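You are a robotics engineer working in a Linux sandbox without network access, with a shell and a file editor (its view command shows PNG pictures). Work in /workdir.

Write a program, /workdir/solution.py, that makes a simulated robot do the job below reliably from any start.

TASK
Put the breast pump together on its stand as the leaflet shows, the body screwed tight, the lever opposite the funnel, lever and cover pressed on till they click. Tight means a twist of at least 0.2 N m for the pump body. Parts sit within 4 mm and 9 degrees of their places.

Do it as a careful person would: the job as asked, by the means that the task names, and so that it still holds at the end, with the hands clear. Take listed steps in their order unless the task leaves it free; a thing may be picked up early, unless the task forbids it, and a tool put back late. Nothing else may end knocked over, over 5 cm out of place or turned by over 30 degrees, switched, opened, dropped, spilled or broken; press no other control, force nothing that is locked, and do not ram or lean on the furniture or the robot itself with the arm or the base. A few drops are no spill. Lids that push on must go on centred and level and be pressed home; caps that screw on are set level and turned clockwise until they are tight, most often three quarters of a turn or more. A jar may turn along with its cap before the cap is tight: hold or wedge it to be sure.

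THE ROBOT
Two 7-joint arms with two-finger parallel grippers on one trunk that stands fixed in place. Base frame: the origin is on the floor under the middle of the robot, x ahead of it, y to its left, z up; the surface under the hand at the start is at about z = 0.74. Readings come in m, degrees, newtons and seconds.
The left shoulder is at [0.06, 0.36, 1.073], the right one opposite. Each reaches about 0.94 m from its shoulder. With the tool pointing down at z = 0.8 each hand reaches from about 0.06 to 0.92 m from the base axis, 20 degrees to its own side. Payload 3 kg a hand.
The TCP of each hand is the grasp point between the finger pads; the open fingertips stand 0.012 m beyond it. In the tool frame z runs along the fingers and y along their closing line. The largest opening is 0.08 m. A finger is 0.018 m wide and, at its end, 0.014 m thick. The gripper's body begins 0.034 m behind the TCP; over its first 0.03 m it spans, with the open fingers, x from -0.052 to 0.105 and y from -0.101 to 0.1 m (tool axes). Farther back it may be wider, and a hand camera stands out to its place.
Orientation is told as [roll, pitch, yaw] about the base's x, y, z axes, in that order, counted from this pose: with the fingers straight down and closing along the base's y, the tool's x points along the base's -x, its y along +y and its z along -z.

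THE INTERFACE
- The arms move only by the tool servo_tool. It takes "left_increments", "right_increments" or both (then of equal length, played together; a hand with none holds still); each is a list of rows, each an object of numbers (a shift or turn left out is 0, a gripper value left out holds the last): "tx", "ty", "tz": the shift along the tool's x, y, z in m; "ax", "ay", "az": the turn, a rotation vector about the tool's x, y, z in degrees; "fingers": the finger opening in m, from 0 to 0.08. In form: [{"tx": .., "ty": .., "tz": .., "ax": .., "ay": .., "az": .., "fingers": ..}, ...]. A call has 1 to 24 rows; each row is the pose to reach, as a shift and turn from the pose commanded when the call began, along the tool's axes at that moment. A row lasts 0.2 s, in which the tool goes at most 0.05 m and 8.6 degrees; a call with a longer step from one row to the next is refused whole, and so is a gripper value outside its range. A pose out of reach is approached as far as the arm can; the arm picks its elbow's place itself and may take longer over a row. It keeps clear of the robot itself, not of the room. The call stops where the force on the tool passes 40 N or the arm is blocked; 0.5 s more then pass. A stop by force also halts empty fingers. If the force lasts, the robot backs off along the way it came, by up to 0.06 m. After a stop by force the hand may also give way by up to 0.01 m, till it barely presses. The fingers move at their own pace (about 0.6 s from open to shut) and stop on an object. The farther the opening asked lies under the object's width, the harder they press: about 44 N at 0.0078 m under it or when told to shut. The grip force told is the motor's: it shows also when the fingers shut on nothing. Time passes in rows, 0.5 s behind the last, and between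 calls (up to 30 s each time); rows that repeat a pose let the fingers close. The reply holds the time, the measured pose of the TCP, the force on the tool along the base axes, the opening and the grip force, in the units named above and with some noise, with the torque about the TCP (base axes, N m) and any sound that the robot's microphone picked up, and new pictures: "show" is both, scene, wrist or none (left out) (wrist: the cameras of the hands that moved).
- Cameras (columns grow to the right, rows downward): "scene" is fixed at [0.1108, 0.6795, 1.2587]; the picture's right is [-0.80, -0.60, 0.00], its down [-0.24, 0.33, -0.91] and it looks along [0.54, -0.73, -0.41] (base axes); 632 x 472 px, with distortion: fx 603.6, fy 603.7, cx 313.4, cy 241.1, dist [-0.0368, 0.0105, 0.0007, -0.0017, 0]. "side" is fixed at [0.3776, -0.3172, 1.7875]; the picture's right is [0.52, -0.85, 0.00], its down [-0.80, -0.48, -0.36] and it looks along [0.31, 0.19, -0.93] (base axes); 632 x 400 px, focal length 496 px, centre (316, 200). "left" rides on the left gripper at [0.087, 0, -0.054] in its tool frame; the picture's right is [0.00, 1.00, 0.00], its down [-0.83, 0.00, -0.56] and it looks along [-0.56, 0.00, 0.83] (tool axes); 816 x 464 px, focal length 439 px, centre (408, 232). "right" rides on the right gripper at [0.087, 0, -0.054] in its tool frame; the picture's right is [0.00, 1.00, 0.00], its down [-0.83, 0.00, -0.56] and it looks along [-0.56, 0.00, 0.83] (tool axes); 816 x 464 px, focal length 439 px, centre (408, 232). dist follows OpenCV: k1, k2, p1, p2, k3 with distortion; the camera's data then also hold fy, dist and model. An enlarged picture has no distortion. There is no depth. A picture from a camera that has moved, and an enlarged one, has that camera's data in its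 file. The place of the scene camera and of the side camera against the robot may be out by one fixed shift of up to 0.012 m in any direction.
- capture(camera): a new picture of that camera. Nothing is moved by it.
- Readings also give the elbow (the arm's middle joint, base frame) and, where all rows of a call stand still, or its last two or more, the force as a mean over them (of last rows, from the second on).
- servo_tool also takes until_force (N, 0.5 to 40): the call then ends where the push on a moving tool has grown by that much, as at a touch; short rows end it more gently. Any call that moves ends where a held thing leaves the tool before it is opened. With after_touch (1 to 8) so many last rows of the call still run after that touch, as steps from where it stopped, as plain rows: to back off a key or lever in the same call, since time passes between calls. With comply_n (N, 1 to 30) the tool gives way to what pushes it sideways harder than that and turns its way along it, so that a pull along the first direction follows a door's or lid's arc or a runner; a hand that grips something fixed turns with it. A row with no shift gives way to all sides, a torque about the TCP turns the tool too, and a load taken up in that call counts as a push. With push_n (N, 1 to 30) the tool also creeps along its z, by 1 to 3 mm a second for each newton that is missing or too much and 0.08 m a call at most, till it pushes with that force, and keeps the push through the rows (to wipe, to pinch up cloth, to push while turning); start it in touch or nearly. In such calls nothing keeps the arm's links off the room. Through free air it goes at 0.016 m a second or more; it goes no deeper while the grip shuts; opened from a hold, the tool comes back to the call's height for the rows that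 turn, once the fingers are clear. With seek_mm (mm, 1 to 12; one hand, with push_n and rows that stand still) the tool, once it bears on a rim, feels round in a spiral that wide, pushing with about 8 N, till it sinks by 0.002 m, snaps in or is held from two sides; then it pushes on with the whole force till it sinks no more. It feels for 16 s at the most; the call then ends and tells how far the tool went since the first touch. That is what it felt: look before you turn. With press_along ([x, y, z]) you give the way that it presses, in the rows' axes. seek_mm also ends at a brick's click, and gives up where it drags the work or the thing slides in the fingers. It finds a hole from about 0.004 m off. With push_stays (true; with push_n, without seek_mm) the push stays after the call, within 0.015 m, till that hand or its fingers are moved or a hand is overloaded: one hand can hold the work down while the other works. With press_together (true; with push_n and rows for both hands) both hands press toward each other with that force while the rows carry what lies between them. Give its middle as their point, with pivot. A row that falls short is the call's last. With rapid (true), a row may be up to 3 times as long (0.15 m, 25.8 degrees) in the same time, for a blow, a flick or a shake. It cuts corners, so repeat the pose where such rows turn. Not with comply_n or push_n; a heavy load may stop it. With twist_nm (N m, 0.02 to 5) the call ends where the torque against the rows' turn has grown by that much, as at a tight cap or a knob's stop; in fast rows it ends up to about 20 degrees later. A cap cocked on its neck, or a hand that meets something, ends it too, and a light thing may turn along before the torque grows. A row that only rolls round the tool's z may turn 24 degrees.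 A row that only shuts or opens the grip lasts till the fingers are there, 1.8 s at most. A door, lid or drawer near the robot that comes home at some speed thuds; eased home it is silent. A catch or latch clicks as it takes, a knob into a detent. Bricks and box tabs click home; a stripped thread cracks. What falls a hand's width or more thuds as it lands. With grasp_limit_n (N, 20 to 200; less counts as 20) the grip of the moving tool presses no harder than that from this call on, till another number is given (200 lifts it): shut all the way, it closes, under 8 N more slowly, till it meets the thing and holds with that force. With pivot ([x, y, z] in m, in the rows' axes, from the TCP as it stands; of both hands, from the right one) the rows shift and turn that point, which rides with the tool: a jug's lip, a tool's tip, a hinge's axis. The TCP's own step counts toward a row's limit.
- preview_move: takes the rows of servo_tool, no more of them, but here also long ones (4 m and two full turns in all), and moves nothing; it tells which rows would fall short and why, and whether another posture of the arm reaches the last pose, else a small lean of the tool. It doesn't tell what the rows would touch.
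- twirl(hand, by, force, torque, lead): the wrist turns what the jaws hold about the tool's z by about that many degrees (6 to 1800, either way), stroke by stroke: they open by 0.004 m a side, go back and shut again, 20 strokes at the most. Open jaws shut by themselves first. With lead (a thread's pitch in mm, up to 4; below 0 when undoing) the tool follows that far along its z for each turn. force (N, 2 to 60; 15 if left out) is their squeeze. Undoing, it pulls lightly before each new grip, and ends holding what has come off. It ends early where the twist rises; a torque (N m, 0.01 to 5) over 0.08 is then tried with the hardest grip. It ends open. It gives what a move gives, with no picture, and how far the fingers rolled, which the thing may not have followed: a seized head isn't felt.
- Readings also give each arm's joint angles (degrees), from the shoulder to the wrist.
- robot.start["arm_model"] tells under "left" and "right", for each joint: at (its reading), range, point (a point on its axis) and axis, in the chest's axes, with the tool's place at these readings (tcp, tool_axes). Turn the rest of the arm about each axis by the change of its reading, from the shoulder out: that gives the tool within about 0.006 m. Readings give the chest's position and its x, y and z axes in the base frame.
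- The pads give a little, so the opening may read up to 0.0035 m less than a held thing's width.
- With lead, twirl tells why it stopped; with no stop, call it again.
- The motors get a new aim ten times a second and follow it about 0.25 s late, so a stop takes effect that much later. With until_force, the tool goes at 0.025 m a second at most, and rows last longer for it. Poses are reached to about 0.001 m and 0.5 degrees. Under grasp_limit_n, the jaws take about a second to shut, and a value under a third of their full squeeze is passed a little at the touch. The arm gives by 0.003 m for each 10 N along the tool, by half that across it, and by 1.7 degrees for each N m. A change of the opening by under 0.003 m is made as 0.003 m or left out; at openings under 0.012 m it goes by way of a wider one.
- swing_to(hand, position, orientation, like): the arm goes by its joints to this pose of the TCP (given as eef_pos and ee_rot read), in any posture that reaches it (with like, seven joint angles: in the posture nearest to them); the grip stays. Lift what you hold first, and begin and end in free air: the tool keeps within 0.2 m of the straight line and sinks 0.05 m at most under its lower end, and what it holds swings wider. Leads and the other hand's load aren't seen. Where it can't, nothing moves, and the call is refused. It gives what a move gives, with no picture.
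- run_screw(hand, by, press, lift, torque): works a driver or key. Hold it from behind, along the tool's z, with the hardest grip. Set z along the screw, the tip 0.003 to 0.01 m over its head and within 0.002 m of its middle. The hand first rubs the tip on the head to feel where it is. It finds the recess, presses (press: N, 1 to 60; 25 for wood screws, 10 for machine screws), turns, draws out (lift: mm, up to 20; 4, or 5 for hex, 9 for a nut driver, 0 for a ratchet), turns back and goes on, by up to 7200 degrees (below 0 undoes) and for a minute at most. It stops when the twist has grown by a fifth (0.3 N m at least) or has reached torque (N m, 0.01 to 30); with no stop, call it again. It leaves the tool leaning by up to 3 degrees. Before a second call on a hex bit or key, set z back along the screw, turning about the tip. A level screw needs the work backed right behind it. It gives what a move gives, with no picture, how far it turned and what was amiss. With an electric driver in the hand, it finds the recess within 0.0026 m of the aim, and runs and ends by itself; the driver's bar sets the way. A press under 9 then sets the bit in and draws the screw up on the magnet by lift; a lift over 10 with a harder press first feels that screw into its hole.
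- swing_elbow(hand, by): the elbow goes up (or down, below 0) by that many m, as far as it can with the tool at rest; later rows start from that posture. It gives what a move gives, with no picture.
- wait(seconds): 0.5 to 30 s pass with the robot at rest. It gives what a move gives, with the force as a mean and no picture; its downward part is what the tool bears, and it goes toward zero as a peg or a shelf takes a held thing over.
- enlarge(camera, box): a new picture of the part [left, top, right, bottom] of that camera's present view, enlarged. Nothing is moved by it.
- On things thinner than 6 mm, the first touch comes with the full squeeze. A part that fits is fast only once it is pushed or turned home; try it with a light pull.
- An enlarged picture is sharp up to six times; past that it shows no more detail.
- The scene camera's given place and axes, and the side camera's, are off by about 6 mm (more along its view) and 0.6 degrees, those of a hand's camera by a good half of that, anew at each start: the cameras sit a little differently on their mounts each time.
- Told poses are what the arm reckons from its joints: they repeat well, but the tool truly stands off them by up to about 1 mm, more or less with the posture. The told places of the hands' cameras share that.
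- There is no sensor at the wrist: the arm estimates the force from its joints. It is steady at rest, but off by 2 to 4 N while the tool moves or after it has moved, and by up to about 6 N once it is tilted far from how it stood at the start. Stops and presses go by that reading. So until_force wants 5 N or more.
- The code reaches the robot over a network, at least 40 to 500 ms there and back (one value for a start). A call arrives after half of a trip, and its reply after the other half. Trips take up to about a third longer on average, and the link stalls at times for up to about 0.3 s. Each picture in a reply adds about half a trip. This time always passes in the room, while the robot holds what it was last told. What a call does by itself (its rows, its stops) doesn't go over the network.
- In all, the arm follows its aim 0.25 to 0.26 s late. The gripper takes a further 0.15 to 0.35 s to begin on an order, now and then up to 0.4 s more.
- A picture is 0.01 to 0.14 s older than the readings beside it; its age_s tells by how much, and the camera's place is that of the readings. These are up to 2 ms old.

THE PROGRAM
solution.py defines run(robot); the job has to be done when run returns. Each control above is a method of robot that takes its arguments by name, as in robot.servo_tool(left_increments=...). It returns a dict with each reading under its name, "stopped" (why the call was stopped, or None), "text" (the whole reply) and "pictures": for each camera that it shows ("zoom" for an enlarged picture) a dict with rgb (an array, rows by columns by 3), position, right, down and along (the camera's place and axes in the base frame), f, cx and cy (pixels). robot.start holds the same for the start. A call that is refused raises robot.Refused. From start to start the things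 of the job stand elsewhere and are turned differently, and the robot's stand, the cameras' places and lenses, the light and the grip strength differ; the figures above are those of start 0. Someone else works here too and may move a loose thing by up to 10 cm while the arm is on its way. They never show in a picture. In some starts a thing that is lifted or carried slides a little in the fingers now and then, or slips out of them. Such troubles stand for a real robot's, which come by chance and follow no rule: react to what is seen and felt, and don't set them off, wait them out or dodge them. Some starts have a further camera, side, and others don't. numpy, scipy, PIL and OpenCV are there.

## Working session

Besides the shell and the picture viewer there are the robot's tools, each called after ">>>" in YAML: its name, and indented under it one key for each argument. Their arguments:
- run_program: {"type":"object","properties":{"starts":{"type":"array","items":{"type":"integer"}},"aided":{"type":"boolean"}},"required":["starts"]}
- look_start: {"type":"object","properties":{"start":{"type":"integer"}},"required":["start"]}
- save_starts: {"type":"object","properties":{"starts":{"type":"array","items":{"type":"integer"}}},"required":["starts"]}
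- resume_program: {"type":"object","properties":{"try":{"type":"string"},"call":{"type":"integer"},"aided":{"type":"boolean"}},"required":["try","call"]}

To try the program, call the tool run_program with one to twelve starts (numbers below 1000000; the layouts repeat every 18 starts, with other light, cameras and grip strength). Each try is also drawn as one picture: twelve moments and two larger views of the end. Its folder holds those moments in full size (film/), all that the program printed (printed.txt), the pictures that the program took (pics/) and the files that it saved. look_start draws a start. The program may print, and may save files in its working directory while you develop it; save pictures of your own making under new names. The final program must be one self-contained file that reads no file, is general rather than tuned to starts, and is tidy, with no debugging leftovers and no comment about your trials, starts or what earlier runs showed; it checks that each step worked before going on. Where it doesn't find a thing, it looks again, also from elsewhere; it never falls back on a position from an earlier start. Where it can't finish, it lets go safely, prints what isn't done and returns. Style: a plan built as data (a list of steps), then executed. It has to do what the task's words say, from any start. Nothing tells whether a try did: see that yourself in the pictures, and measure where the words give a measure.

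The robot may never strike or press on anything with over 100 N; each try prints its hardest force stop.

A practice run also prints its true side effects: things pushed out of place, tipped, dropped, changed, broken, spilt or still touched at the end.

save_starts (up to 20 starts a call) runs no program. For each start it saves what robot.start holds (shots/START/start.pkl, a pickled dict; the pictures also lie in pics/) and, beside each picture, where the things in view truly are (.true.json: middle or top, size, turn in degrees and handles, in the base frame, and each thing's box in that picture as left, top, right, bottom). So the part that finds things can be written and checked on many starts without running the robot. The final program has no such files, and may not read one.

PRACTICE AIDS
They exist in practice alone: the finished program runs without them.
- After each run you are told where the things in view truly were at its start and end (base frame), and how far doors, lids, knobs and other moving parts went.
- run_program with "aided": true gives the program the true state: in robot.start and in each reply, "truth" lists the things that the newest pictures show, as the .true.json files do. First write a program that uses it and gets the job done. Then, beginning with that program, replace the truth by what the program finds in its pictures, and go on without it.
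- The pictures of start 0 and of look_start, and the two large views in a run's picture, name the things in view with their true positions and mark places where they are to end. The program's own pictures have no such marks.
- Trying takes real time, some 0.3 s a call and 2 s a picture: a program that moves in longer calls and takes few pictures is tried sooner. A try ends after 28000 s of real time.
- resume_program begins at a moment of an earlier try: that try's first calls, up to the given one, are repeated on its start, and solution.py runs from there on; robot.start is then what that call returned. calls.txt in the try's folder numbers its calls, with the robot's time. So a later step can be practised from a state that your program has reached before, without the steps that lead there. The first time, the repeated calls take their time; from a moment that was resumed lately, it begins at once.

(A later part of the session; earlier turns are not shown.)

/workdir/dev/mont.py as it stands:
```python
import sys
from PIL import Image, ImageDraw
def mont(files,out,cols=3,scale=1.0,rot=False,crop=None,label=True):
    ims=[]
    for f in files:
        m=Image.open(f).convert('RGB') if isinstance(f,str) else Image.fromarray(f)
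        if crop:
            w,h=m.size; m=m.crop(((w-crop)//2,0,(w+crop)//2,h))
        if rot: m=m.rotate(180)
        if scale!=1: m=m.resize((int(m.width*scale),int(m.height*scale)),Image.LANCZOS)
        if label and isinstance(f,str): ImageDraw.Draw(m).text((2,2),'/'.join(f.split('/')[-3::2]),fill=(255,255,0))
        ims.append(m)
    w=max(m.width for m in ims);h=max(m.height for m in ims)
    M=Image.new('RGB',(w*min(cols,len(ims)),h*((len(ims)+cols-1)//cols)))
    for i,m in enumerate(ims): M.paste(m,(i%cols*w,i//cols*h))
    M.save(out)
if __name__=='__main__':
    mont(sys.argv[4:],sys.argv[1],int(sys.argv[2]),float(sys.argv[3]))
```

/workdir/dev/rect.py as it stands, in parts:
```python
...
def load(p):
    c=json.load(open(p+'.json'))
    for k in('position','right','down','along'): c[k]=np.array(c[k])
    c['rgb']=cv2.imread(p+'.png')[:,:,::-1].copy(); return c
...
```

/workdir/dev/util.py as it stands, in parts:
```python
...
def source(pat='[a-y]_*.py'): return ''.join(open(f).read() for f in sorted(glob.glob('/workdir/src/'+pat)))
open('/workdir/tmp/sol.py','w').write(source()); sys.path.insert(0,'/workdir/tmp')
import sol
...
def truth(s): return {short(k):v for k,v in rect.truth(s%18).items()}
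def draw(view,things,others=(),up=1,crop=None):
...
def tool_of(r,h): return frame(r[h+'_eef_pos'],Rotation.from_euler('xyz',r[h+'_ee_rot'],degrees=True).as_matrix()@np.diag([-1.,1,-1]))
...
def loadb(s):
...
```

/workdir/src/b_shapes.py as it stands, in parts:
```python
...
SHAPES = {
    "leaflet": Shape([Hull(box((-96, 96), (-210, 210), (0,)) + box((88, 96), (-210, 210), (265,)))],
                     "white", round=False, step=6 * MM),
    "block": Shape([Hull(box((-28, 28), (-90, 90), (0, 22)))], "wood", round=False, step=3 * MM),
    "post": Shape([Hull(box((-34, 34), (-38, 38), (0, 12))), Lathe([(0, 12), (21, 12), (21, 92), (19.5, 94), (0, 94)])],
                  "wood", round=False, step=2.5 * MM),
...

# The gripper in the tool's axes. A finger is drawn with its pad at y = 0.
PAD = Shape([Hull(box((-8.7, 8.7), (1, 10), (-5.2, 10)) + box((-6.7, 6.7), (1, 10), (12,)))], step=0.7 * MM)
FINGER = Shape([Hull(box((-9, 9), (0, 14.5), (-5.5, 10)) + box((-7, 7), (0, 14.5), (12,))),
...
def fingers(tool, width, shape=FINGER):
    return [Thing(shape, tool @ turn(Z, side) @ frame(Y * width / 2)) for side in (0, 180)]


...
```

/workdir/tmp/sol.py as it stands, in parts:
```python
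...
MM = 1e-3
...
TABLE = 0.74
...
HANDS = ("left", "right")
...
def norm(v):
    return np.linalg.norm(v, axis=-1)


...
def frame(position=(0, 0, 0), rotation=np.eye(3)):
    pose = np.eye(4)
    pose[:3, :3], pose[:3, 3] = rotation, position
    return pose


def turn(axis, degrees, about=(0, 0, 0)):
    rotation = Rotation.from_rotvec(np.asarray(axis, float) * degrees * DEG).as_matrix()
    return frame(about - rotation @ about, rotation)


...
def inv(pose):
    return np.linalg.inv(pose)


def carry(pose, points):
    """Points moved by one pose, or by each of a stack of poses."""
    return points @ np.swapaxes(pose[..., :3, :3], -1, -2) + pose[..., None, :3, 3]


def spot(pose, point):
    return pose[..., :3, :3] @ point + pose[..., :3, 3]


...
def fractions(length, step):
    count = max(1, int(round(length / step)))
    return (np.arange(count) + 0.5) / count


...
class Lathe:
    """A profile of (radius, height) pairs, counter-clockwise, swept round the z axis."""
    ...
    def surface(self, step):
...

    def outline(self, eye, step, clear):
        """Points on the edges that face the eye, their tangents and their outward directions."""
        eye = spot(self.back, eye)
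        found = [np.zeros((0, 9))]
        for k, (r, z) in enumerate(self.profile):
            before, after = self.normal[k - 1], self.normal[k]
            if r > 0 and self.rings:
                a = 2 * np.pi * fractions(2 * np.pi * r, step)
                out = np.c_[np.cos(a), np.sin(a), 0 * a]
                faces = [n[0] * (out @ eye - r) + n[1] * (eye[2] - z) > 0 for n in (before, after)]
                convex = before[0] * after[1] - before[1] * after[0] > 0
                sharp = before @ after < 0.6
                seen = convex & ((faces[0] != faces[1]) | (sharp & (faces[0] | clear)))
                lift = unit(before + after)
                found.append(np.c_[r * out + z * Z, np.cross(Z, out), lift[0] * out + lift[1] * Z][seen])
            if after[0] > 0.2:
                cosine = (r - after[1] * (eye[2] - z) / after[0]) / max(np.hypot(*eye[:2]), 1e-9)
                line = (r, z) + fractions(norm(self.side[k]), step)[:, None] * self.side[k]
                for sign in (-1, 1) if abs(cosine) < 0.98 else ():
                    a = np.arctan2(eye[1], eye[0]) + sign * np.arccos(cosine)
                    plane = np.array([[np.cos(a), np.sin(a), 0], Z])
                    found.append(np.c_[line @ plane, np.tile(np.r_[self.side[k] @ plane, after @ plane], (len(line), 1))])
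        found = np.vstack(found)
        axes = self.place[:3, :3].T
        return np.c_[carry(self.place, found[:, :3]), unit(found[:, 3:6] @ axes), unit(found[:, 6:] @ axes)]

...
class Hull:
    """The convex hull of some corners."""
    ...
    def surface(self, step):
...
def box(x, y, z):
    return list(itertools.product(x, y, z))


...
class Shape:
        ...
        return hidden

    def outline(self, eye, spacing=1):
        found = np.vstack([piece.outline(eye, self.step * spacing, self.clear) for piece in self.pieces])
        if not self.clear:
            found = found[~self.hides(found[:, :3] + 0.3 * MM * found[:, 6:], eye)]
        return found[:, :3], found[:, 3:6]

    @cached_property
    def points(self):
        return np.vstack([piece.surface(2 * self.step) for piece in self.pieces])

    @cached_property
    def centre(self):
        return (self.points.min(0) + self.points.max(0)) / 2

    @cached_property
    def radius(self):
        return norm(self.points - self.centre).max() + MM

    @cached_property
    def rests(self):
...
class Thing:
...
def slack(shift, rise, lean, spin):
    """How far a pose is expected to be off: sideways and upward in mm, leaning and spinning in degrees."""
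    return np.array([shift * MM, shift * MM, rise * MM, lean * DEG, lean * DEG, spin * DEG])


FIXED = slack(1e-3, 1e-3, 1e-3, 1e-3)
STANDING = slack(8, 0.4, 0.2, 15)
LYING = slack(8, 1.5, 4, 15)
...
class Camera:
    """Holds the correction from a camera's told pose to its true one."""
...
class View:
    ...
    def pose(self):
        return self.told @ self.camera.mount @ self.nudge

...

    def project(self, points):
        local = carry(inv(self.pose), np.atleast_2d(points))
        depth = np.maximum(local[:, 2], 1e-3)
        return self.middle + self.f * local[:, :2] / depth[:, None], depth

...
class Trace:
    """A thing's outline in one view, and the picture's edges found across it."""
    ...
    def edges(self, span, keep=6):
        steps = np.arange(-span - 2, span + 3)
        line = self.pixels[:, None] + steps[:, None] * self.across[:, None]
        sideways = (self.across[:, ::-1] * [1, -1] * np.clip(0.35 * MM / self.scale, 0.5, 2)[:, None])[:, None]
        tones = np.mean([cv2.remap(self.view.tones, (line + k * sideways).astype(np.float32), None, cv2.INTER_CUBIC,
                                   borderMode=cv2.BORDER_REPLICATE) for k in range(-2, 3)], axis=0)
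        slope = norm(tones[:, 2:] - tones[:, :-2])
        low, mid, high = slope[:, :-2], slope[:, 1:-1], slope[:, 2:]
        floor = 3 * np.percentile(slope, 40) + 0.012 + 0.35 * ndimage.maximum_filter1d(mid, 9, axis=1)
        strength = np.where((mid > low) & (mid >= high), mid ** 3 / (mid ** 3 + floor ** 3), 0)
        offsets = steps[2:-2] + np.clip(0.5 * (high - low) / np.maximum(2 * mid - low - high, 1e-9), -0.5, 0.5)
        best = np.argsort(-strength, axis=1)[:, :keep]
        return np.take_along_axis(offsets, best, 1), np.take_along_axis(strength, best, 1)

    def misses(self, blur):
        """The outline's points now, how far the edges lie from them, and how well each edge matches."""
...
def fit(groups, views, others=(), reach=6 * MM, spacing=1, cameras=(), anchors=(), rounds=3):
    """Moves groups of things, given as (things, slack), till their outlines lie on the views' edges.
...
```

View /workdir/tmp/a.png

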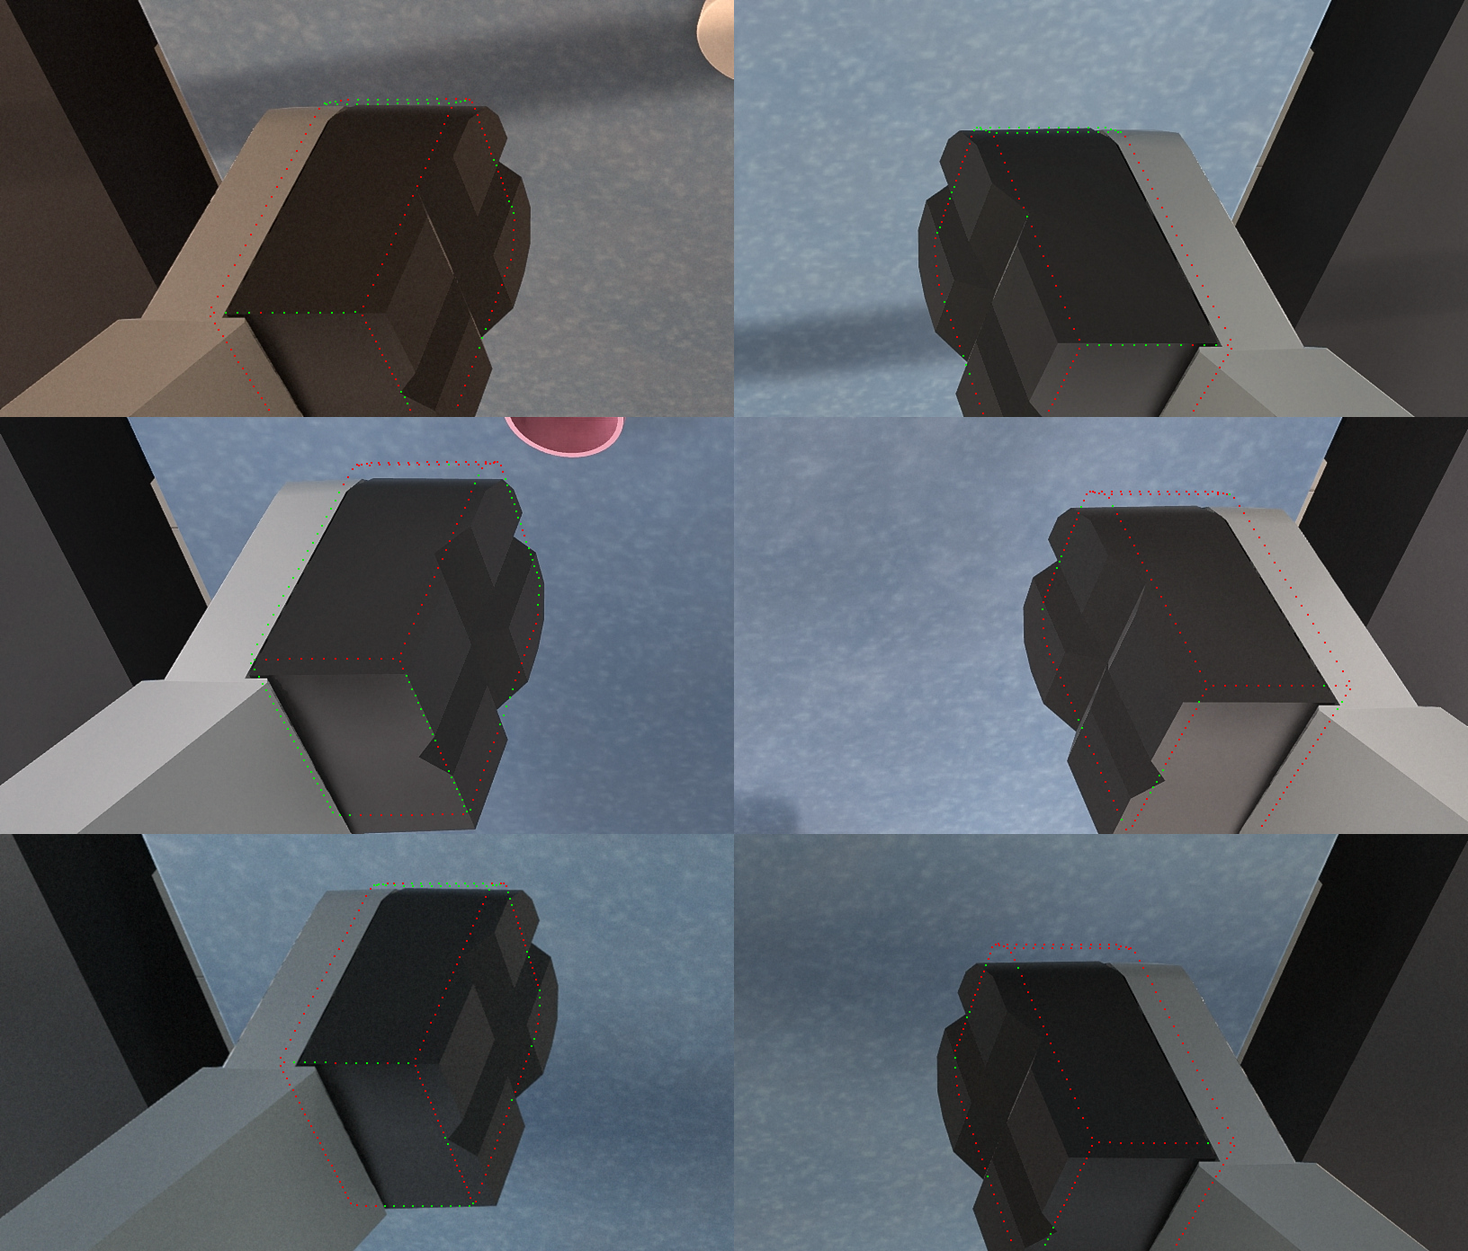

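```bash
cd /workdir && cat > dev/t7.py <<'E'
from util import *
data=[]
for s in (0,2,6,9,13,16):
    th,zv,wide,cams,out,F=loadb(s)
    for h in HANDS: data.append((tool_of(out[4],h),[View(p,cams[h],play=FIXED) for hh,p in F if hh==h]))
def run(p,show=False):
    y0,y1,zb,c=p
    sh=Shape([Hull(box((-8.7, 8.7), (y0, y1), (zb, 12-c)) + box((c-8.7, 8.7-c), (y0, y1), (12,)))], step=0.7 * MM)
    R=[]
    for T,vs in data:
        f=fingers(T,.08,sh);P=f[0].pose.copy()
        r=fit([(f,slack(1,1,.05,.05))],vs,reach=2*MM)
        D=inv(T)@f[0].pose@inv(P)@T
        sup=np.mean([Trace(t,v,(),MM).misses(.1*MM)[3].max(1).mean() for t in f for v in vs if len(Trace(t,v,(),MM).local)>5])
        R.append(np.r_[D[:3,3]*1000,sup])
    R=np.array(R)
    if show: print(R)
    return R.mean(0)
p=np.array([0,9.3,-5.2,2.])
for step in(.3,.2,.1):
    best=run(p)
    for i in range(4):
        for sg in(1,-1):
            q=p.copy();q[i]+=sg*step;sc=run(q)
            if sc[3]>best[3]:best,p=sc,q;break
    print(p,best)
run(p,True)
E
python3 dev/t7.py
cat > dev/v4.py <<'E'
from util import *
th,zv,wide,cams,out,F=loadb(0)
ts=[th[n] for n in('leaflet','block','post')]
print(fit([([t],STANDING) for t in ts],wide,list(th.values()),reach=8*MM).values())
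mont([draw(wide[k],ts,list(th.values())) for k in(1,5,6,7)],'tmp/a.png',2,1)
E
rm tmp/a.png;python3 dev/v4.py
```

```text
[-0.3  9.3 -4.9  2. ] [-0.14 -0.02 -0.47  0.4 ]
[-0.1  9.5 -5.1  2.2] [-0.47 -0.02 -0.06  0.43]
[ 0.   9.5 -5.2  2.3] [-0.56 -0.02  0.12  0.45]
[[-0.7   0.15  0.31  0.42]
 [ 0.2  -0.43 -0.    0.46]
 [-0.57  0.13  0.75  0.46]
 [-0.66 -0.21  0.27  0.45]
 [-0.71  0.42  0.34  0.44]
 [-1.43 -0.28 -0.14  0.43]
 [-0.76  0.19  0.63  0.45]
 [-0.41  0.15  0.01  0.46]
 [-0.49 -0.32 -0.78  0.46]
 [-0.23 -0.93 -1.03  0.45]
 [-0.83  0.1   1.58  0.47]
 [-0.17  0.76 -0.55  0.46]]
dict_values([(np.float64(0.5233087389315757), 0.4292929292929293), (np.float64(0.6735250992865055), 1.0), (np.float64(0.3620831321511027), 1.0)])
```

View /workdir/tmp/a.png

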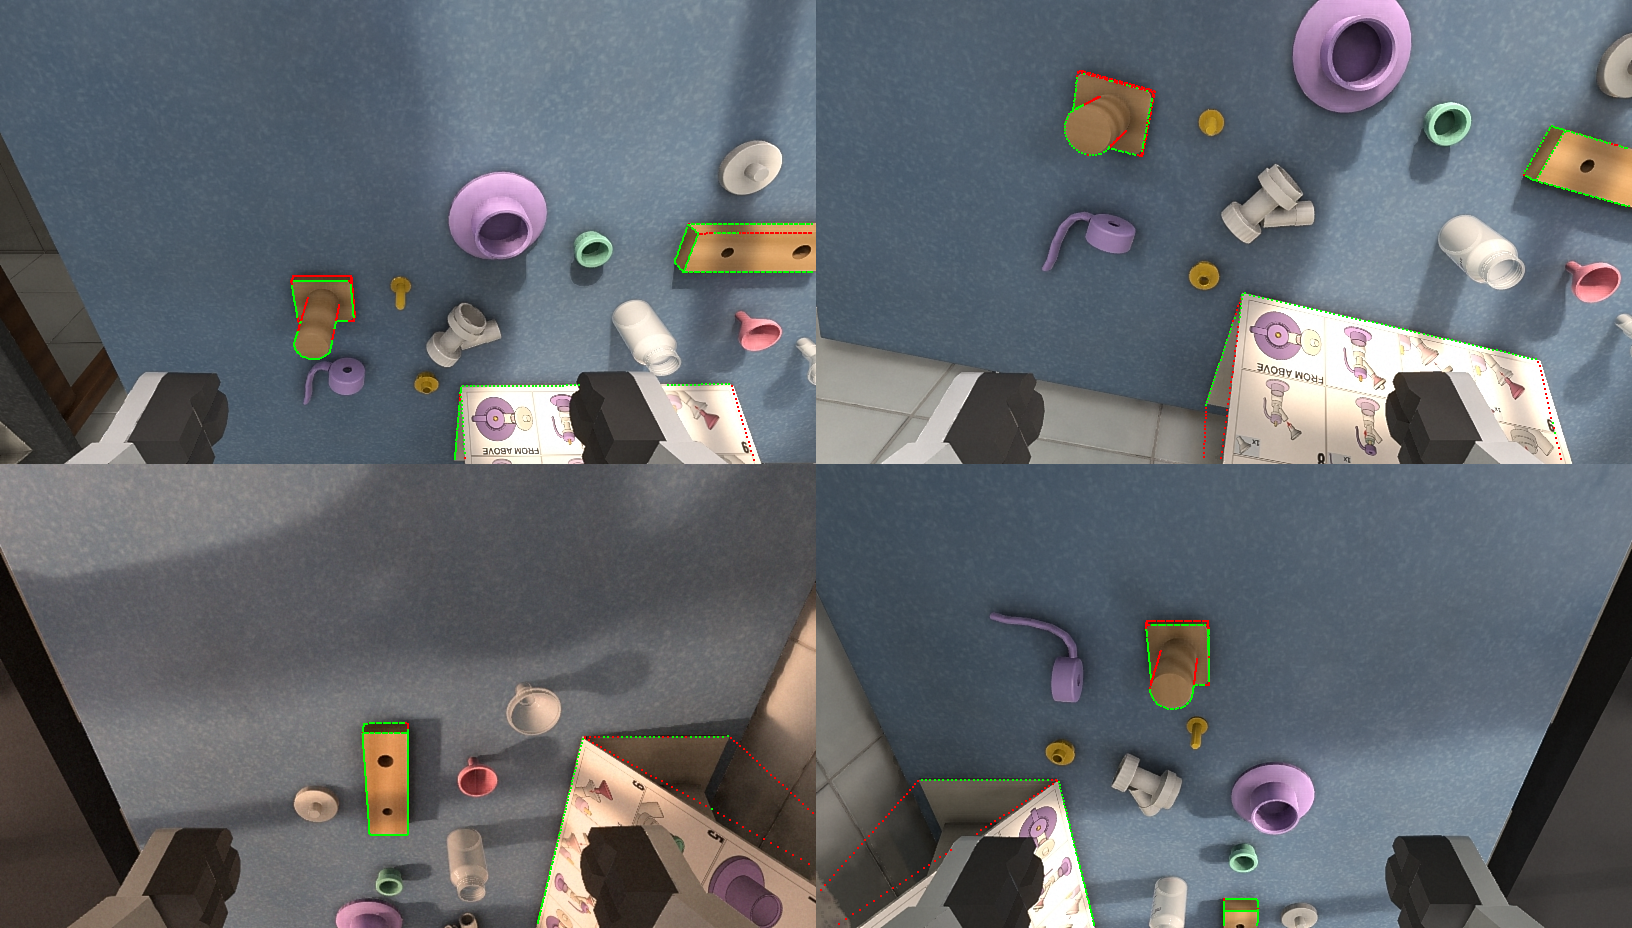

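```bash
cd /workdir && python3 - <<'E'
s=open('src/b_shapes.py').read()
s=s.replace("box((-8.7, 8.7), (1, 10), (-5.2, 10)) + box((-6.7, 6.7), (1, 10), (12,))","box((-8.4, 8.4), (0, 9.5), (-5.2, 9.7)) + box((-6.1, 6.1), (0, 9.5), (12,))").replace("box((88, 96), (-210","box((93, 96), (-210")
s=s.replace("(-38, 38), (0, 12))), Lathe([(0, 12), (21, 12),","(-38, 38), (0, 8))), Lathe([(0, 8), (21, 8),")
open('src/b_shapes.py','w').write(s)
E
cat > dev/t8.py <<'E'
from util import *
from collections import defaultdict
def sil(v,t):
    m=np.zeros(v.size[::-1],np.uint8)
    for p in t.shape.pieces:
        px,d=v.project(carry(t.pose,p.surface(.006)))
        if (d>.01).sum()>2: cv2.fillConvexPoly(m,cv2.convexHull(px[d>.01].clip(-2e4,2e4).astype(np.int32)),1)
    return m
D=defaultdict(list);ims=[]
for s in (0,2,6,9,13,16):
    th,zv,wide,*_=loadb(s)
    for k,v in enumerate(wide):
        rgb=cv2.GaussianBlur(v.picture['rgb'].astype(np.float32),(0,0),1.);L=np.log(rgb+4)
        C=np.dstack([L[...,0]-L[...,2],L[...,1]-(L[...,0]+L[...,2])/2,L.mean(2)])
        S={n:sil(v,t) for n,t in th.items()};B=sum(sil(v,t) for t in v.blockers);tot=sum(S.values())+B
        tab=sil(v,Thing(Shape([Hull(box((380,900),(-450,550),(739,740)))]),np.eye(4)))&(cv2.dilate(tot,np.ones((7,7)))==0)
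        t0=np.median(C[tab>0],0); D['abs'].append(t0[None]); D['table'].append((C[tab>0]-t0)[::20])
        for n in S:
            m=cv2.erode((S[n]&(tot==1)).astype(np.uint8),np.ones((7,7)))>0
            D[n].append(C[m]-t0)
        if k==(4 if s%4 else 5): ims+=[v.picture['rgb'],np.clip(128+(C-t0)*[200,400,0],0,255).astype(np.uint8)]
for n in D:
    a=np.vstack(D[n]); print(n.ljust(10),*[np.percentile(a[:,i],[1,10,50,90,99]) for i in range(3)])
mont(ims,'tmp/a.png',4,.5)
E
rm tmp/a.png;python3 dev/t8.py
```

```text
abs        [-0.37 -0.36 -0.26 -0.22 -0.03] [-0.02 -0.01  0.01  0.03  0.03] [4.54 4.59 4.7  4.84 4.9 ]
table      [-0.1  -0.04  0.    0.05  0.4 ] [-0.02 -0.01 -0.    0.01  0.02] [-0.48 -0.19 -0.    0.16  0.44]
stand      [0.05 0.11 0.18 0.24 0.28] [-0.41 -0.34 -0.26 -0.23 -0.2 ] [-1.   -0.54  0.11  0.51  0.72]
bottle     [0.11 0.21 0.28 0.36 0.42] [-0.05 -0.01  0.    0.01  0.02] [-0.06  0.06  0.28  0.64  0.81]
valve      [1.16 1.53 1.79 2.1  2.52] [0.21 0.4  0.51 0.63 0.8 ] [-1.29 -0.73 -0.16  0.1   0.36]
diaphragm  [-0.09 -0.02  0.07  0.15  0.19] [0.18 0.21 0.26 0.34 0.43] [-1.31 -0.84 -0.25  0.37  0.63]
stem       [0.76 1.38 1.73 2.01 2.3 ] [0.13 0.34 0.5  0.6  0.72] [-0.8  -0.5  -0.17  0.13  0.41]
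funnel     [0.08 0.17 0.25 0.36 0.42] [-0.01 -0.01 -0.    0.01  0.01] [-0.12  0.04  0.25  0.63  0.77]
cushion    [0.42 0.66 0.79 0.9  1.  ] [-0.55 -0.46 -0.38 -0.29 -0.2 ] [-1.05 -0.6  -0.25  0.29  0.57]
cover      [0.33 0.35 0.38 0.41 0.43] [-0.01 -0.    0.    0.01  0.01] [-0.01  0.31  0.5   0.62  0.7 ]
block      [0.81 0.86 0.92 1.01 1.32] [0.02 0.04 0.06 0.08 0.1 ] [-1.55 -0.19  0.13  0.29  0.44]
post       [0.8  0.87 0.93 1.04 1.17] [0.02 0.04 0.05 0.07 0.09] [-0.71 -0.39 -0.03  0.2   0.38]
leaflet    [0.13 0.28 0.42 0.46 0.61] [-0.26 -0.06  0.    0.03  0.1 ] [-0.83 -0.09  0.55  0.82  0.94]
body       [0.02 0.33 0.37 0.4  0.44] [-0.02 -0.01  0.    0.01  0.02] [-1.02 -0.36  0.35  0.59  0.7 ]
lever      [0.04 0.1  0.16 0.23 0.33] [-0.44 -0.33 -0.25 -0.23 -0.19] [-1.16 -0.56  0.14  0.4   0.54]
```

View /workdir/tmp/a.png

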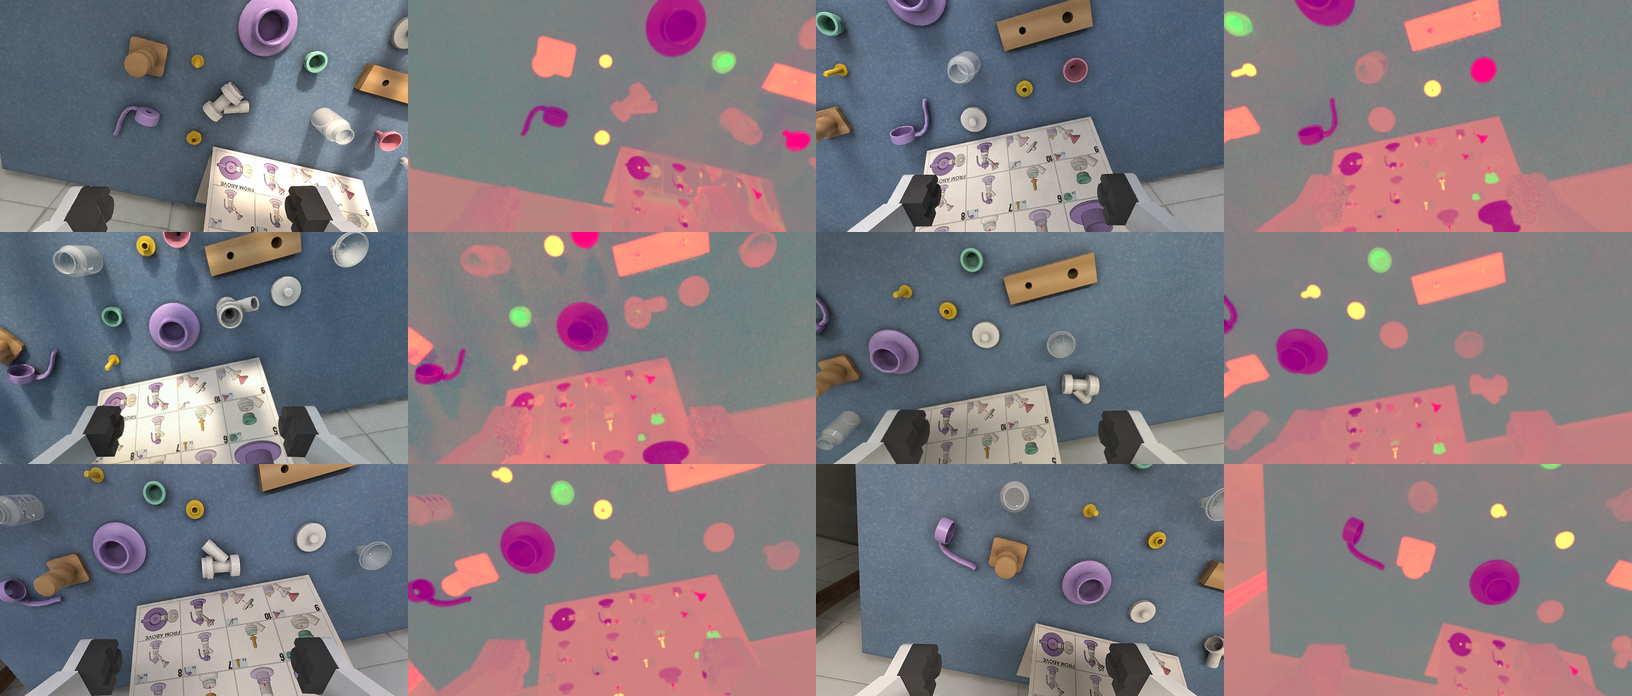

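```bash
cd /workdir && cat > src/d_find.py <<'E'
# ------------------------------------------------------------------ finding things on the table

# Red against blue, and green against both, as logarithms counted from the table's own hue.
HUES = {"table": (0, 0), "white": (0.3, 0), "purple": (0.17, -0.5), "yellow": (1.5, 0.9), "green": (0.07, 0.5),
        "pink": (0.75, -0.7), "wood": (0.92, 0.11)}
LABEL = {colour: k + 1 for k, colour in enumerate(HUES)}
CELL, CORNER, CELLS = 3 * MM, np.array([0.15, -0.84]), (350, 560)
LEVELS = np.arange(3, 100, 8) * MM


def silhouette(view, things, border=5):
    mask = np.zeros(view.size[::-1], np.uint8)
    for thing in things:
        pixels, depth = view.project(thing.points)
        if (depth > 0.01).sum() > 2:
            cv2.fillConvexPoly(mask, cv2.convexHull(pixels[depth > 0.01].clip(-2e4, 2e4).astype(np.int32)), 1)
    return cv2.dilate(mask, np.ones((2 * border + 1,) * 2)) > 0


def map_to_view(view, height=0):
    back = inv(view.pose)
    lens = np.array([[view.f, 0, view.middle[0]], [0, view.f, view.middle[1]], [0, 0, 1]])
    return lens @ np.c_[back[:3, :2] * CELL, spot(back, np.r_[CORNER, TABLE + height])]


def from_above(view, image, height=0):
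    return cv2.warpPerspective(image, map_to_view(view, height), CELLS, flags=cv2.INTER_NEAREST | cv2.WARP_INVERSE_MAP)


def colour_labels(view):
    tones = np.log(cv2.GaussianBlur(np.asarray(view.picture["rgb"], np.float32), (0, 0), 1) + 4)
    hues = tones @ np.array([[1, -1], [0, 2], [-1, -1]], np.float32)
    hidden = silhouette(view, view.blockers)
    plain = hues[~hidden & (np.abs(hues[..., 1] - np.median(hues[::5, ::5, 1])) < 0.15)][::7]
    hues -= np.median(plain[plain[:, 0] < np.percentile(plain[:, 0], 12) + 0.17], axis=0)
    nearest = np.argmin([(hues[..., 0] - a) ** 2 + (hues[..., 1] - b) ** 2 for a, b in HUES.values()], axis=0)
    return np.where(hidden, 0, nearest + 1).astype(np.uint8)


class Overview:
    """Maps of where each colour stands over the table, voted from several views."""

    def __init__(self, views):
        self.views, self.labels = views, [colour_labels(view) for view in views]
        bare = np.any([from_above(v, labels) == LABEL["table"] for v, labels in zip(views, self.labels)], axis=0)
        patches = ndimage.label(ndimage.binary_opening(bare, iterations=3))[0]
        cells = np.argwhere(patches == np.argmax(np.bincount(patches.ravel(), minlength=2)[1:]) + 1)
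        self.top = np.zeros(bare.shape, np.uint8)
        if len(cells):
            cv2.fillConvexPoly(self.top, cv2.convexHull(cells[:, ::-1].astype(np.int32)), 1)
        for view, labels in zip(views, self.labels):
            beyond = cv2.warpPerspective(self.top, map_to_view(view), labels.shape[::-1]) == 0
            labels[beyond & np.isin(labels, (LABEL["white"], LABEL["wood"]))] = 0

    def maps(self, colour, known):
        shown = [labels * ~silhouette(view, known) for view, labels in zip(self.views, self.labels)]
        layers = []
        for height in LEVELS:
            votes = np.array([from_above(view, labels, height) for view, labels in zip(self.views, shown)])
            yes, no = ((votes == LABEL[c]).sum(0, dtype=np.float32) for c in (colour, "table"))
            layers.append(yes / (yes + 2 * no + 1) * self.top)
        return np.maximum.accumulate(layers)


def guesses(shape, rests, maps, most):
    """The poses whose footprints best match the map, with their scores."""
    half = int(shape.radius / CELL) + 6
    found = []
    for rest in rests:
        level = min(np.searchsorted(LEVELS, carry(rest, shape.points)[:, 2].max()), len(LEVELS)) - 1
        plan = np.pad(maps[level], half)
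        spins = np.arange(0, 1 if shape.round else 360, min(15, 1 / shape.radius))
        best, chosen = np.full(maps[0].shape, -1, np.float32), np.zeros(maps[0].shape)
        for spin in spins:
            print_ = np.zeros((2 * half + 1,) * 2, np.uint8)
            cells = (carry(turn(Z, spin) @ rest, shape.points)[:, :2] / CELL).round().astype(int) + half
            print_[cells[:, 1], cells[:, 0]] = 1
            gap = np.ones((int(3 * shape.step / CELL) // 2 * 2 + 1,) * 2)
            inside = ndimage.binary_fill_holes(cv2.morphologyEx(print_, cv2.MORPH_CLOSE, gap))
            halo = ndimage.binary_dilation(inside, iterations=5) & ~ndimage.binary_dilation(inside)
            score = cv2.matchTemplate(plan, (inside / inside.sum() - halo / halo.sum()).astype(np.float32), cv2.TM_CCORR)
            chosen[score > best] = spin
            best = np.maximum(best, score)
        for row, column in np.argwhere((best == ndimage.maximum_filter(best, 9)) & (best > 0.12)):
            place = frame(np.r_[CORNER + CELL * np.array([column, row]), TABLE])
            found.append((best[row, column], place @ turn(Z, chosen[row, column]) @ rest))
    return sorted(found, key=lambda guess: -guess[0])[:most]


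def resting_slack(thing):
    return STANDING if abs(thing.pose[2, 2]) > 0.999 else LYING


def find(names, overview, known):
    """Looks for the named things. Each goes where its outline fits best and nothing fits better."""
    maps, offers, found = {}, [], {}
    for name in names:
        shape = SHAPES[name]
        if shape.colour not in maps:
            maps[shape.colour] = overview.maps(shape.colour, known)
        rests = shape.rests[:1] if name in FIXTURES else shape.rests + PERCHES.get(name, [])
        rivals = sum(SHAPES[other].colour == shape.colour for other in names)
        for score, pose in guesses(shape, rests, maps[shape.colour], min(rivals, 3) * len(rests)):
            thing = Thing(shape, pose)
            support, _ = fit([([thing], resting_slack(thing))], overview.views, known, 10 * MM, spacing=2)[thing]
            offers.append((support + 0.5 * score, name, thing))
    for merit, name, thing in sorted(offers, key=lambda offer: -offer[0]):
        taken = any(other.shape.colour == thing.shape.colour and norm((other.centre - thing.centre)[:2]) < 0.025
                    for other in found.values())
        if merit > 0.55 and name not in found and not taken:
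            found[name] = thing
    log("find", [(name, round(merit, 2), found.get(name) is thing) for merit, name, thing in offers if merit > 0.45])
    return found


E
python3 - <<'E'
s=open('/workdir/src/b_shapes.py').read()
s=s.replace('''
# The gripper in the tool''','''FIXTURES = ("leaflet", "block", "post")
PERCHES = {"lever": [frame((21 * MM, 0, 75 * MM))]}

# The gripper in the tool''')
open('/workdir/src/b_shapes.py','w').write(s)
s=open('/workdir/dev/util.py').read()
s=s.replace("open('/workdir/tmp/sol.py','w').write(source());","open('/workdir/tmp/sol.py','w').write(source()+'\\nLOG=[]\\ndef log(*a): LOG.append(a)\\n');")
open('/workdir/dev/util.py','w').write(s)
E
cat > dev/t9.py <<'E'
from util import *
for f in sorted(glob.glob('runs/00[9]_start*/survey.pkl')):
    s=int(f.split('start')[1].split('/')[0]); out=pickle.load(open(f,'rb')); T=truth(s)
    cams={h:Camera() for h in HANDS}
    wide=[View(out[k]['pictures'][h],cams[h],fingers(tool_of(out[k],h),.08),play=slack(3,3,.3,.3)) for k in range(0,5) for h in HANDS]
    t0=time.time(); ov=Overview(wide); t1=time.time()
    W=find(['leaflet'],ov,[]); t2=time.time()
    W|=find([n for n in SHAPES if n!='leaflet'],ov,list(W.values()))
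    print(s,np.array([t1-t0,t2-t1,time.time()-t2]),{n:(round(norm(W[n].centre-T[n]['centre'])*1000) if n in W else None) for n in T})
    print('   ',' '.join(f"{n[:4]}{'*' if k else ':'}{m:.2f}" for l in LOG[-2:] for n,m,k in l[1]))
E
python3 dev/t9.py
```

```text
0 [0.3  0.99 9.11] {'stand': 2, 'bottle': 1, 'valve': 1, 'diaphragm': 1, 'stem': 2, 'funnel': 5, 'cushion': 2, 'body': 3, 'lever': 3, 'cover': 2, 'block': 2, 'post': 2, 'leaflet': None}
    bloc*1.03 post*0.65 post:0.52 stan:0.47 stan*0.80 bott*0.77 bott:0.59 valv*0.65 valv:0.64 valv:0.54 valv:0.48 body*0.77 diap*0.74 diap:0.57 diap:0.46 stem*0.69 stem:0.46 leve*0.79 funn:0.54 funn*0.60 cush*0.72 cush:0.46 cush:0.47 cove:0.66 cove*0.91 cove:0.57 cove:0.48
13 [0.22 0.67 7.79] {'stand': 3, 'bottle': 3, 'valve': 3, 'diaphragm': 2, 'stem': 4, 'funnel': None, 'cushion': 4, 'body': 3, 'lever': 3, 'cover': 3, 'post': 4, 'block': 4}
    bloc*0.98 post*0.58 post:0.48 stan*0.77 bott*0.72 bott:0.53 valv*0.76 valv:0.74 valv:0.62 valv:0.53 body*0.72 diap*0.78 diap:0.60 diap:0.49 stem*0.70 stem:0.51 stem:0.47 leve*0.58 funn:0.56 funn:0.51 cush*0.85 cush:0.52 cush:0.53 cove*0.83 cove:0.63 cove:0.54 cove:0.46
16 [0.23 0.77 8.  ] {'stand': 1, 'bottle': 1, 'valve': 2, 'diaphragm': 2, 'stem': 1, 'funnel': 1, 'cushion': 1, 'body': 3, 'lever': 2, 'cover': 2, 'post': None, 'block': 1}
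    leaf:0.46 bloc*0.95 post:0.49 post:0.53 stan*0.78 bott*0.75 bott:0.53 valv:0.66 valv*0.69 valv:0.54 valv:0.48 body*0.70 diap*0.72 diap:0.49 stem*0.75 stem:0.53 leve*0.75 leve:0.50 funn*0.62 funn:0.54 cush*0.80 cush:0.47 cove*0.83 cove:0.68 cove:0.56 cove:0.45
2 [0.24 0.74 8.33] {'stand': 2, 'bottle': 3, 'valve': 2, 'diaphragm': 3, 'stem': 2, 'funnel': 4, 'cushion': 2, 'body': 3, 'lever': 2, 'cover': 1, 'post': 2, 'block': 3, 'leaflet': None}
    bloc*0.99 post*0.68 post:0.48 stan*0.75 bott*0.78 bott:0.59 bott:0.48 valv*0.71 valv:0.70 valv:0.64 valv:0.52 body*0.79 diap*0.68 diap:0.53 stem*0.75 stem:0.55 leve*0.69 funn:0.45 funn*0.65 funn:0.48 cush*0.73 cove*0.93 cove:0.64 cove:0.52 cove:0.46 cove:0.46 cove:0.50
6 [0.23 0.72 7.9 ] {'stand': 2, 'bottle': 2, 'valve': 2, 'diaphragm': 1, 'stem': 2, 'funnel': 10, 'cushion': 4, 'body': 4, 'lever': 2, 'cover': 6, 'post': 2, 'block': 5}
    bloc*0.94 post*0.64 stan*0.74 bott*0.72 bott:0.52 valv:0.68 valv*0.73 valv:0.66 valv:0.51 valv:0.47 valv:0.47 valv:0.49 body*0.61 diap*0.67 diap:0.54 stem*0.64 stem:0.53 stem:0.47 leve*0.64 funn:0.60 funn*0.60 cush*0.70 cush:0.52 cush:0.52 cove*0.90 cove:0.68 cove:0.58 cove:0.49
9 [0.23 0.73 8.86] {'stand': 2, 'bottle': 4, 'valve': 2, 'diaphragm': 2, 'stem': 2, 'funnel': None, 'cushion': 2, 'body': None, 'lever': 1, 'cover': 2, 'block': 2, 'post': 0}
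    leaf:0.53 bloc*0.92 post*0.58 post:0.49 stan*0.72 bott*0.57 bott:0.46 valv:0.64 valv*0.66 valv:0.55 valv:0.47 diap*0.72 diap:0.56 diap:0.48 stem*0.69 stem:0.53 leve*0.71 funn:0.51 funn:0.52 cush*0.66 cush:0.45 cove:0.69 cove*0.80 cove:0.65
```

```bash
cd /workdir && cat > dev/ed.py <<'E'
def ed(f,*pairs):
    import glob
    f=glob.glob('/workdir/src/'+f+'_*.py')[0] if len(f)==1 else f
    s=open(f).read()
    for a,b in zip(pairs[::2],pairs[1::2]):
        if isinstance(a,tuple):
            i=s.index(a[0]); j=s.index(a[1],i) if a[1] else len(s); s=s[:i]+b+s[j:]
        else:
            assert s.count(a)==1,(s.count(a),a); s=s.replace(a,b)
    open(f,'w').write(s)
E
cd dev; python3 - <<'E'
from ed import ed
ed('a','''    def outline(self, eye, step, clear):
        """Points''','''    def chunks(self):
        """Sets of points whose convex hulls make up the solid."""
        a = 2 * np.pi * fractions(20, 1)
        rings = [carry(self.place, np.c_[r * np.cos(a), r * np.sin(a), np.full(len(a), z)]) for r, z in self.profile]
        return [np.vstack([rings[k - 1], rings[k]]) for k in range(len(rings)) if self.side[k - 1, 1] > 0]

    def outline(self, eye, step, clear):
        """Points''',
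'''    def outline(self, eye, step, clear):
        found = [np.zeros((0, 9))]
        for (a, b)''','''    def chunks(self):
        return [self.corners]

    def outline(self, eye, step, clear):
        found = [np.zeros((0, 9))]
        for (a, b)''',
'''    @cached_property
    def centre(self):''','''    @cached_property
    def chunks(self):
        return [chunk for piece in self.pieces for chunk in piece.chunks()]

    @cached_property
    def centre(self):''')
ed('b',('    "leaflet": Shape','    "block"'),'''    "leaflet": Shape([Hull(box((-96, -91), (-210, 210), (2,)) + box((91, 96), (-210, 210), (265,))),
                      Hull(box((-94, 96), (-210, 210), (0, 2)))], "white", round=False, step=6 * MM),
''')
ed('c','''    def project(self''','''    @cached_property
    def grain(self):
        return np.median(norm(self.tones[2::4, ::4] - self.tones[:-2:4, ::4]))

    def project(self''','3 * np.percentile(slope, 40) + 0.012','3 * self.view.grain + 0.012')
ed('d',('    for thing in things:\n        pixels','        if (depth'),'''    for thing, chunk in ((thing, chunk) for thing in things for chunk in thing.shape.chunks):
        pixels, depth = view.project(carry(thing.pose, chunk))
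''',
('    def maps(self','        layers = []'),'''    def leave_out(self, things):
        for view, labels in zip(self.views, self.labels):
            labels[silhouette(view, things)] = 0

    def agreement(self, thing):
        """How well a thing's silhouettes coincide with the patches of its colour."""
        both = either = 0
        for view, labels in zip(self.views, self.labels):
            inside = silhouette(view, [thing], 0)
            near = cv2.dilate(inside.view(np.uint8), np.ones((25, 25))) > 0
            inside, coloured, bare = inside[near], labels[near] == LABEL[thing.shape.colour], labels[near] == LABEL["table"]
            both += (inside & coloured).sum()
            either += (inside & bare | coloured).sum()
        return both / (either + 50)

    def maps(self, colour):
''','zip(self.views, shown)','zip(self.views, self.labels)','overview.maps(shape.colour, known)','overview.maps(shape.colour)',
'offers.append((support + 0.5 * score, name, thing))','thing.dbg = (support, overview.agreement(thing))\n            offers.append((support + overview.agreement(thing), name, thing))',
'    maps, offers, found = {}, [], {}\n','    maps, offers, found = {}, [], {}\n    overview.leave_out(known)\n',
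'round(merit, 2), found','thing.dbg, found','merit > 0.45','merit > 0.8','merit > 0.55','merit > 0.8')
ed('t9.py','{m:.2f}','{m[0]*100:.0f}/{m[1]*100:.0f}')
E
cd ..; cat > dev/t10.py <<'E'
from util import *
def make(p): return Shape([Hull(box((p[0], p[0]+4), (-p[5],p[5]), (p[1],)) + box((p[2],p[2]+4), (-p[5],p[5]), (p[3],))), Hull(box((p[0]+3, p[4]), (-p[5],p[5]), (0, 2)))], "white", round=False, step=6 * MM)
data=[]
for s in (0,2):
    th,zv,wide,*_=loadb(s); data.append((th['leaflet'],wide))
p=np.array([-96,2,92,265,96,210.])
def score(p,b): 
    sh=make(p);T=[Trace(Thing(sh,t.pose),v,(),12*MM) for t,vs in data for v in vs]
    return np.concatenate([t.misses(b)[3].max(1) for t in T if len(t.local)]).mean()
for step in (4,4,3,2,2,1,1):
    for t,vs in data: t.shape=make(p); fit([([t],STANDING)],vs,reach=8*MM)
    b=step*MM/1.5;best=score(p,b)
    for i in range(len(p)):
        for sg in(1,-1):
            q=p.copy();q[i]+=sg*step;sc=score(q,b)
            if sc>best+1e-4: best,p=sc,q;break
    print(best,p,data[0][0].pose[:3,3]*1000)
E
python3 dev/t10.py; python3 dev/t9.py
```

```text
0.7599559195313066 [-96.   2.  88. 269.  96. 210.] [962.81  32.83 740.48]
0.7816811714101245 [-96.   2.  84. 273.  96. 210.] [962.5   32.83 740.96]
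0.768879295143174 [-96.   2.  81. 276.  96. 210.] [962.29  32.85 741.35]
0.7430980639398401 [-96.   2.  79. 278.  96. 210.] [962.04  32.85 741.7 ]
0.7554415016736543 [-96.   2.  77. 280.  96. 210.] [961.86  32.83 741.99]
0.7029502135253983 [-96.   2.  76. 281.  96. 210.] [961.6   32.83 742.3 ]
0.7114836343322853 [-96.   2.  75. 282.  96. 210.] [961.27  32.86 742.67]
0 [ 0.3   1.18 10.32] {'stand': 2, 'bottle': 1, 'valve': 1, 'diaphragm': 1, 'stem': 2, 'funnel': 5, 'cushion': 2, 'body': 3, 'lever': 3, 'cover': 2, 'block': 2, 'post': 2, 'leaflet': 44}
    leaf*16/78 bloc*78/98 post*51/99 post:26/69 stan:16/66 stan*60/97 stan:18/67 bott*63/95 bott:40/89 bott:19/68 valv*53/99 valv:43/82 valv:36/93 valv:25/68 valv:23/67 valv:21/62 valv:22/63 valv:21/59 body*64/91 body:18/72 diap*60/94 diap:36/88 diap:26/69 stem*66/98 leve*73/93 funn:25/79 funn*41/92 funn:19/64 cush*57/99 cove:35/87 cove*66/91 cove:26/78 cove:15/67 cove:22/66 cove:21/68 cove:21/72
13 [0.24 0.76 9.21] {'stand': 3, 'bottle': 3, 'valve': 3, 'diaphragm': 3, 'stem': 4, 'funnel': 6, 'cushion': 4, 'body': 3, 'lever': 3, 'cover': 3, 'post': 3, 'block': 4}
    leaf*14/77 bloc*81/99 post*49/99 post:21/59 stan*58/97 stan:20/95 stan:18/67 bott*60/91 bott:33/85 valv*62/99 valv:53/93 valv:44/97 valv:31/81 valv:21/60 valv:22/62 body:20/78 body:18/76 body*63/85 body:17/76 body:16/74 body:19/62 diap*61/89 diap:40/80 diap:26/74 stem*67/98 stem:23/59 leve:18/90 leve*52/80 leve:15/95 leve:18/97 funn:28/81 funn:15/65 funn*38/79 cush*69/99 cush:22/64 cush:28/77 cove*61/92 cove:30/85 cove:23/82 cove:19/67 cove:15/65
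16 [0.27 0.77 9.25] {'stand': 1, 'bottle': 1, 'valve': 1, 'diaphragm': 2, 'stem': 1, 'funnel': 1, 'cushion': 1, 'body': None, 'lever': 2, 'cover': 1, 'post': 1, 'block': 1}
    leaf*34/84 bloc*75/99 post*32/92 post:27/65 stan*58/98 stan:18/64 bott:20/61 bott*61/89 bott:30/82 valv*56/99 valv:51/92 valv:39/97 valv:26/79 valv:24/62 body:22/71 body:21/73 diap*63/94 diap:29/72 diap:26/68 stem*69/99 stem:26/55 stem:22/63 leve*65/93 leve:26/82 funn*44/93 funn:25/75 funn:19/68 funn:22/68 cush*66/99 cove*60/93 cove:36/87 cove:25/84 cove:20/67 cove:20/66 cove:24/70 cove:20/67
2 [0.24 0.76 9.4 ] {'stand': 2, 'bottle': 3, 'valve': 2, 'diaphragm': 2, 'stem': 2, 'funnel': 4, 'cushion': 2, 'body': 3, 'lever': 2, 'cover': 1, 'post': 2, 'block': 3, 'leaflet': 74}
    leaf*12/77 bloc*76/99 post*54/99 post:20/70 stan*58/95 stan:18/82 stan:21/92 bott*59/93 bott:32/87 bott:19/65 bott:24/59 bott:28/65 bott:28/68 valv*57/99 valv:51/94 valv:46/97 valv:30/81 valv:24/61 valv:24/61 valv:20/61 valv:20/60 body*65/93 body:14/74 body:17/75 body:16/74 body:18/79 body:17/74 diap*59/94 diap:33/82 diap:26/70 stem*65/99 stem:24/62 leve*59/92 leve:14/75 funn*50/93 funn:15/66 funn:20/69 funn:25/66 cush*65/99 cove*67/89 cove:31/80 cove:24/68 cove:17/70 cove:21/74 cove:27/68 cove:16/65
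6 [0.23 0.72 8.83] {'stand': 2, 'bottle': 2, 'valve': 2, 'diaphragm': 1, 'stem': 2, 'funnel': 10, 'cushion': 4, 'body': None, 'lever': 2, 'cover': 6, 'post': 3, 'block': 5}
    leaf*13/78 bloc*70/99 post*50/99 post:26/68 stan*57/98 stan:19/69 bott*59/94 bott:32/87 bott:20/63 bott:23/75 valv*56/97 valv:56/96 valv:50/98 valv:27/80 valv:25/65 valv:20/65 valv:25/65 valv:27/73 body:17/78 body:16/74 diap*58/94 diap:34/83 diap:23/71 stem*60/98 stem:27/62 leve*56/90 leve:18/87 leve:17/82 funn:29/83 funn*42/88 funn:18/67 cush*52/99 cush:26/64 cove*62/92 cove:36/92 cove:29/86 cove:14/70 cove:17/73 cove:20/62 cove:23/59 cove:28/79
9 [ 0.24  0.76 10.26] {'stand': 2, 'bottle': 4, 'valve': 2, 'diaphragm': 2, 'stem': 2, 'funnel': 5, 'cushion': 2, 'body': None, 'lever': 1, 'cover': 2, 'block': 2, 'post': 0}
    leaf*35/84 bloc*76/99 post*50/99 post:23/66 stan*55/97 stan:18/68 bott*51/91 bott:31/84 valv*53/99 valv:45/91 valv:39/96 valv:26/79 valv:21/60 body:15/78 body:13/73 body:13/67 body:16/69 diap*58/90 diap:36/81 diap:25/71 stem*65/99 stem:23/60 leve*63/87 funn:22/74 funn*39/88 cush*58/96 cush:23/63 cove:38/89 cove*59/93 cove:29/88 cove:19/63 cove:20/61
```

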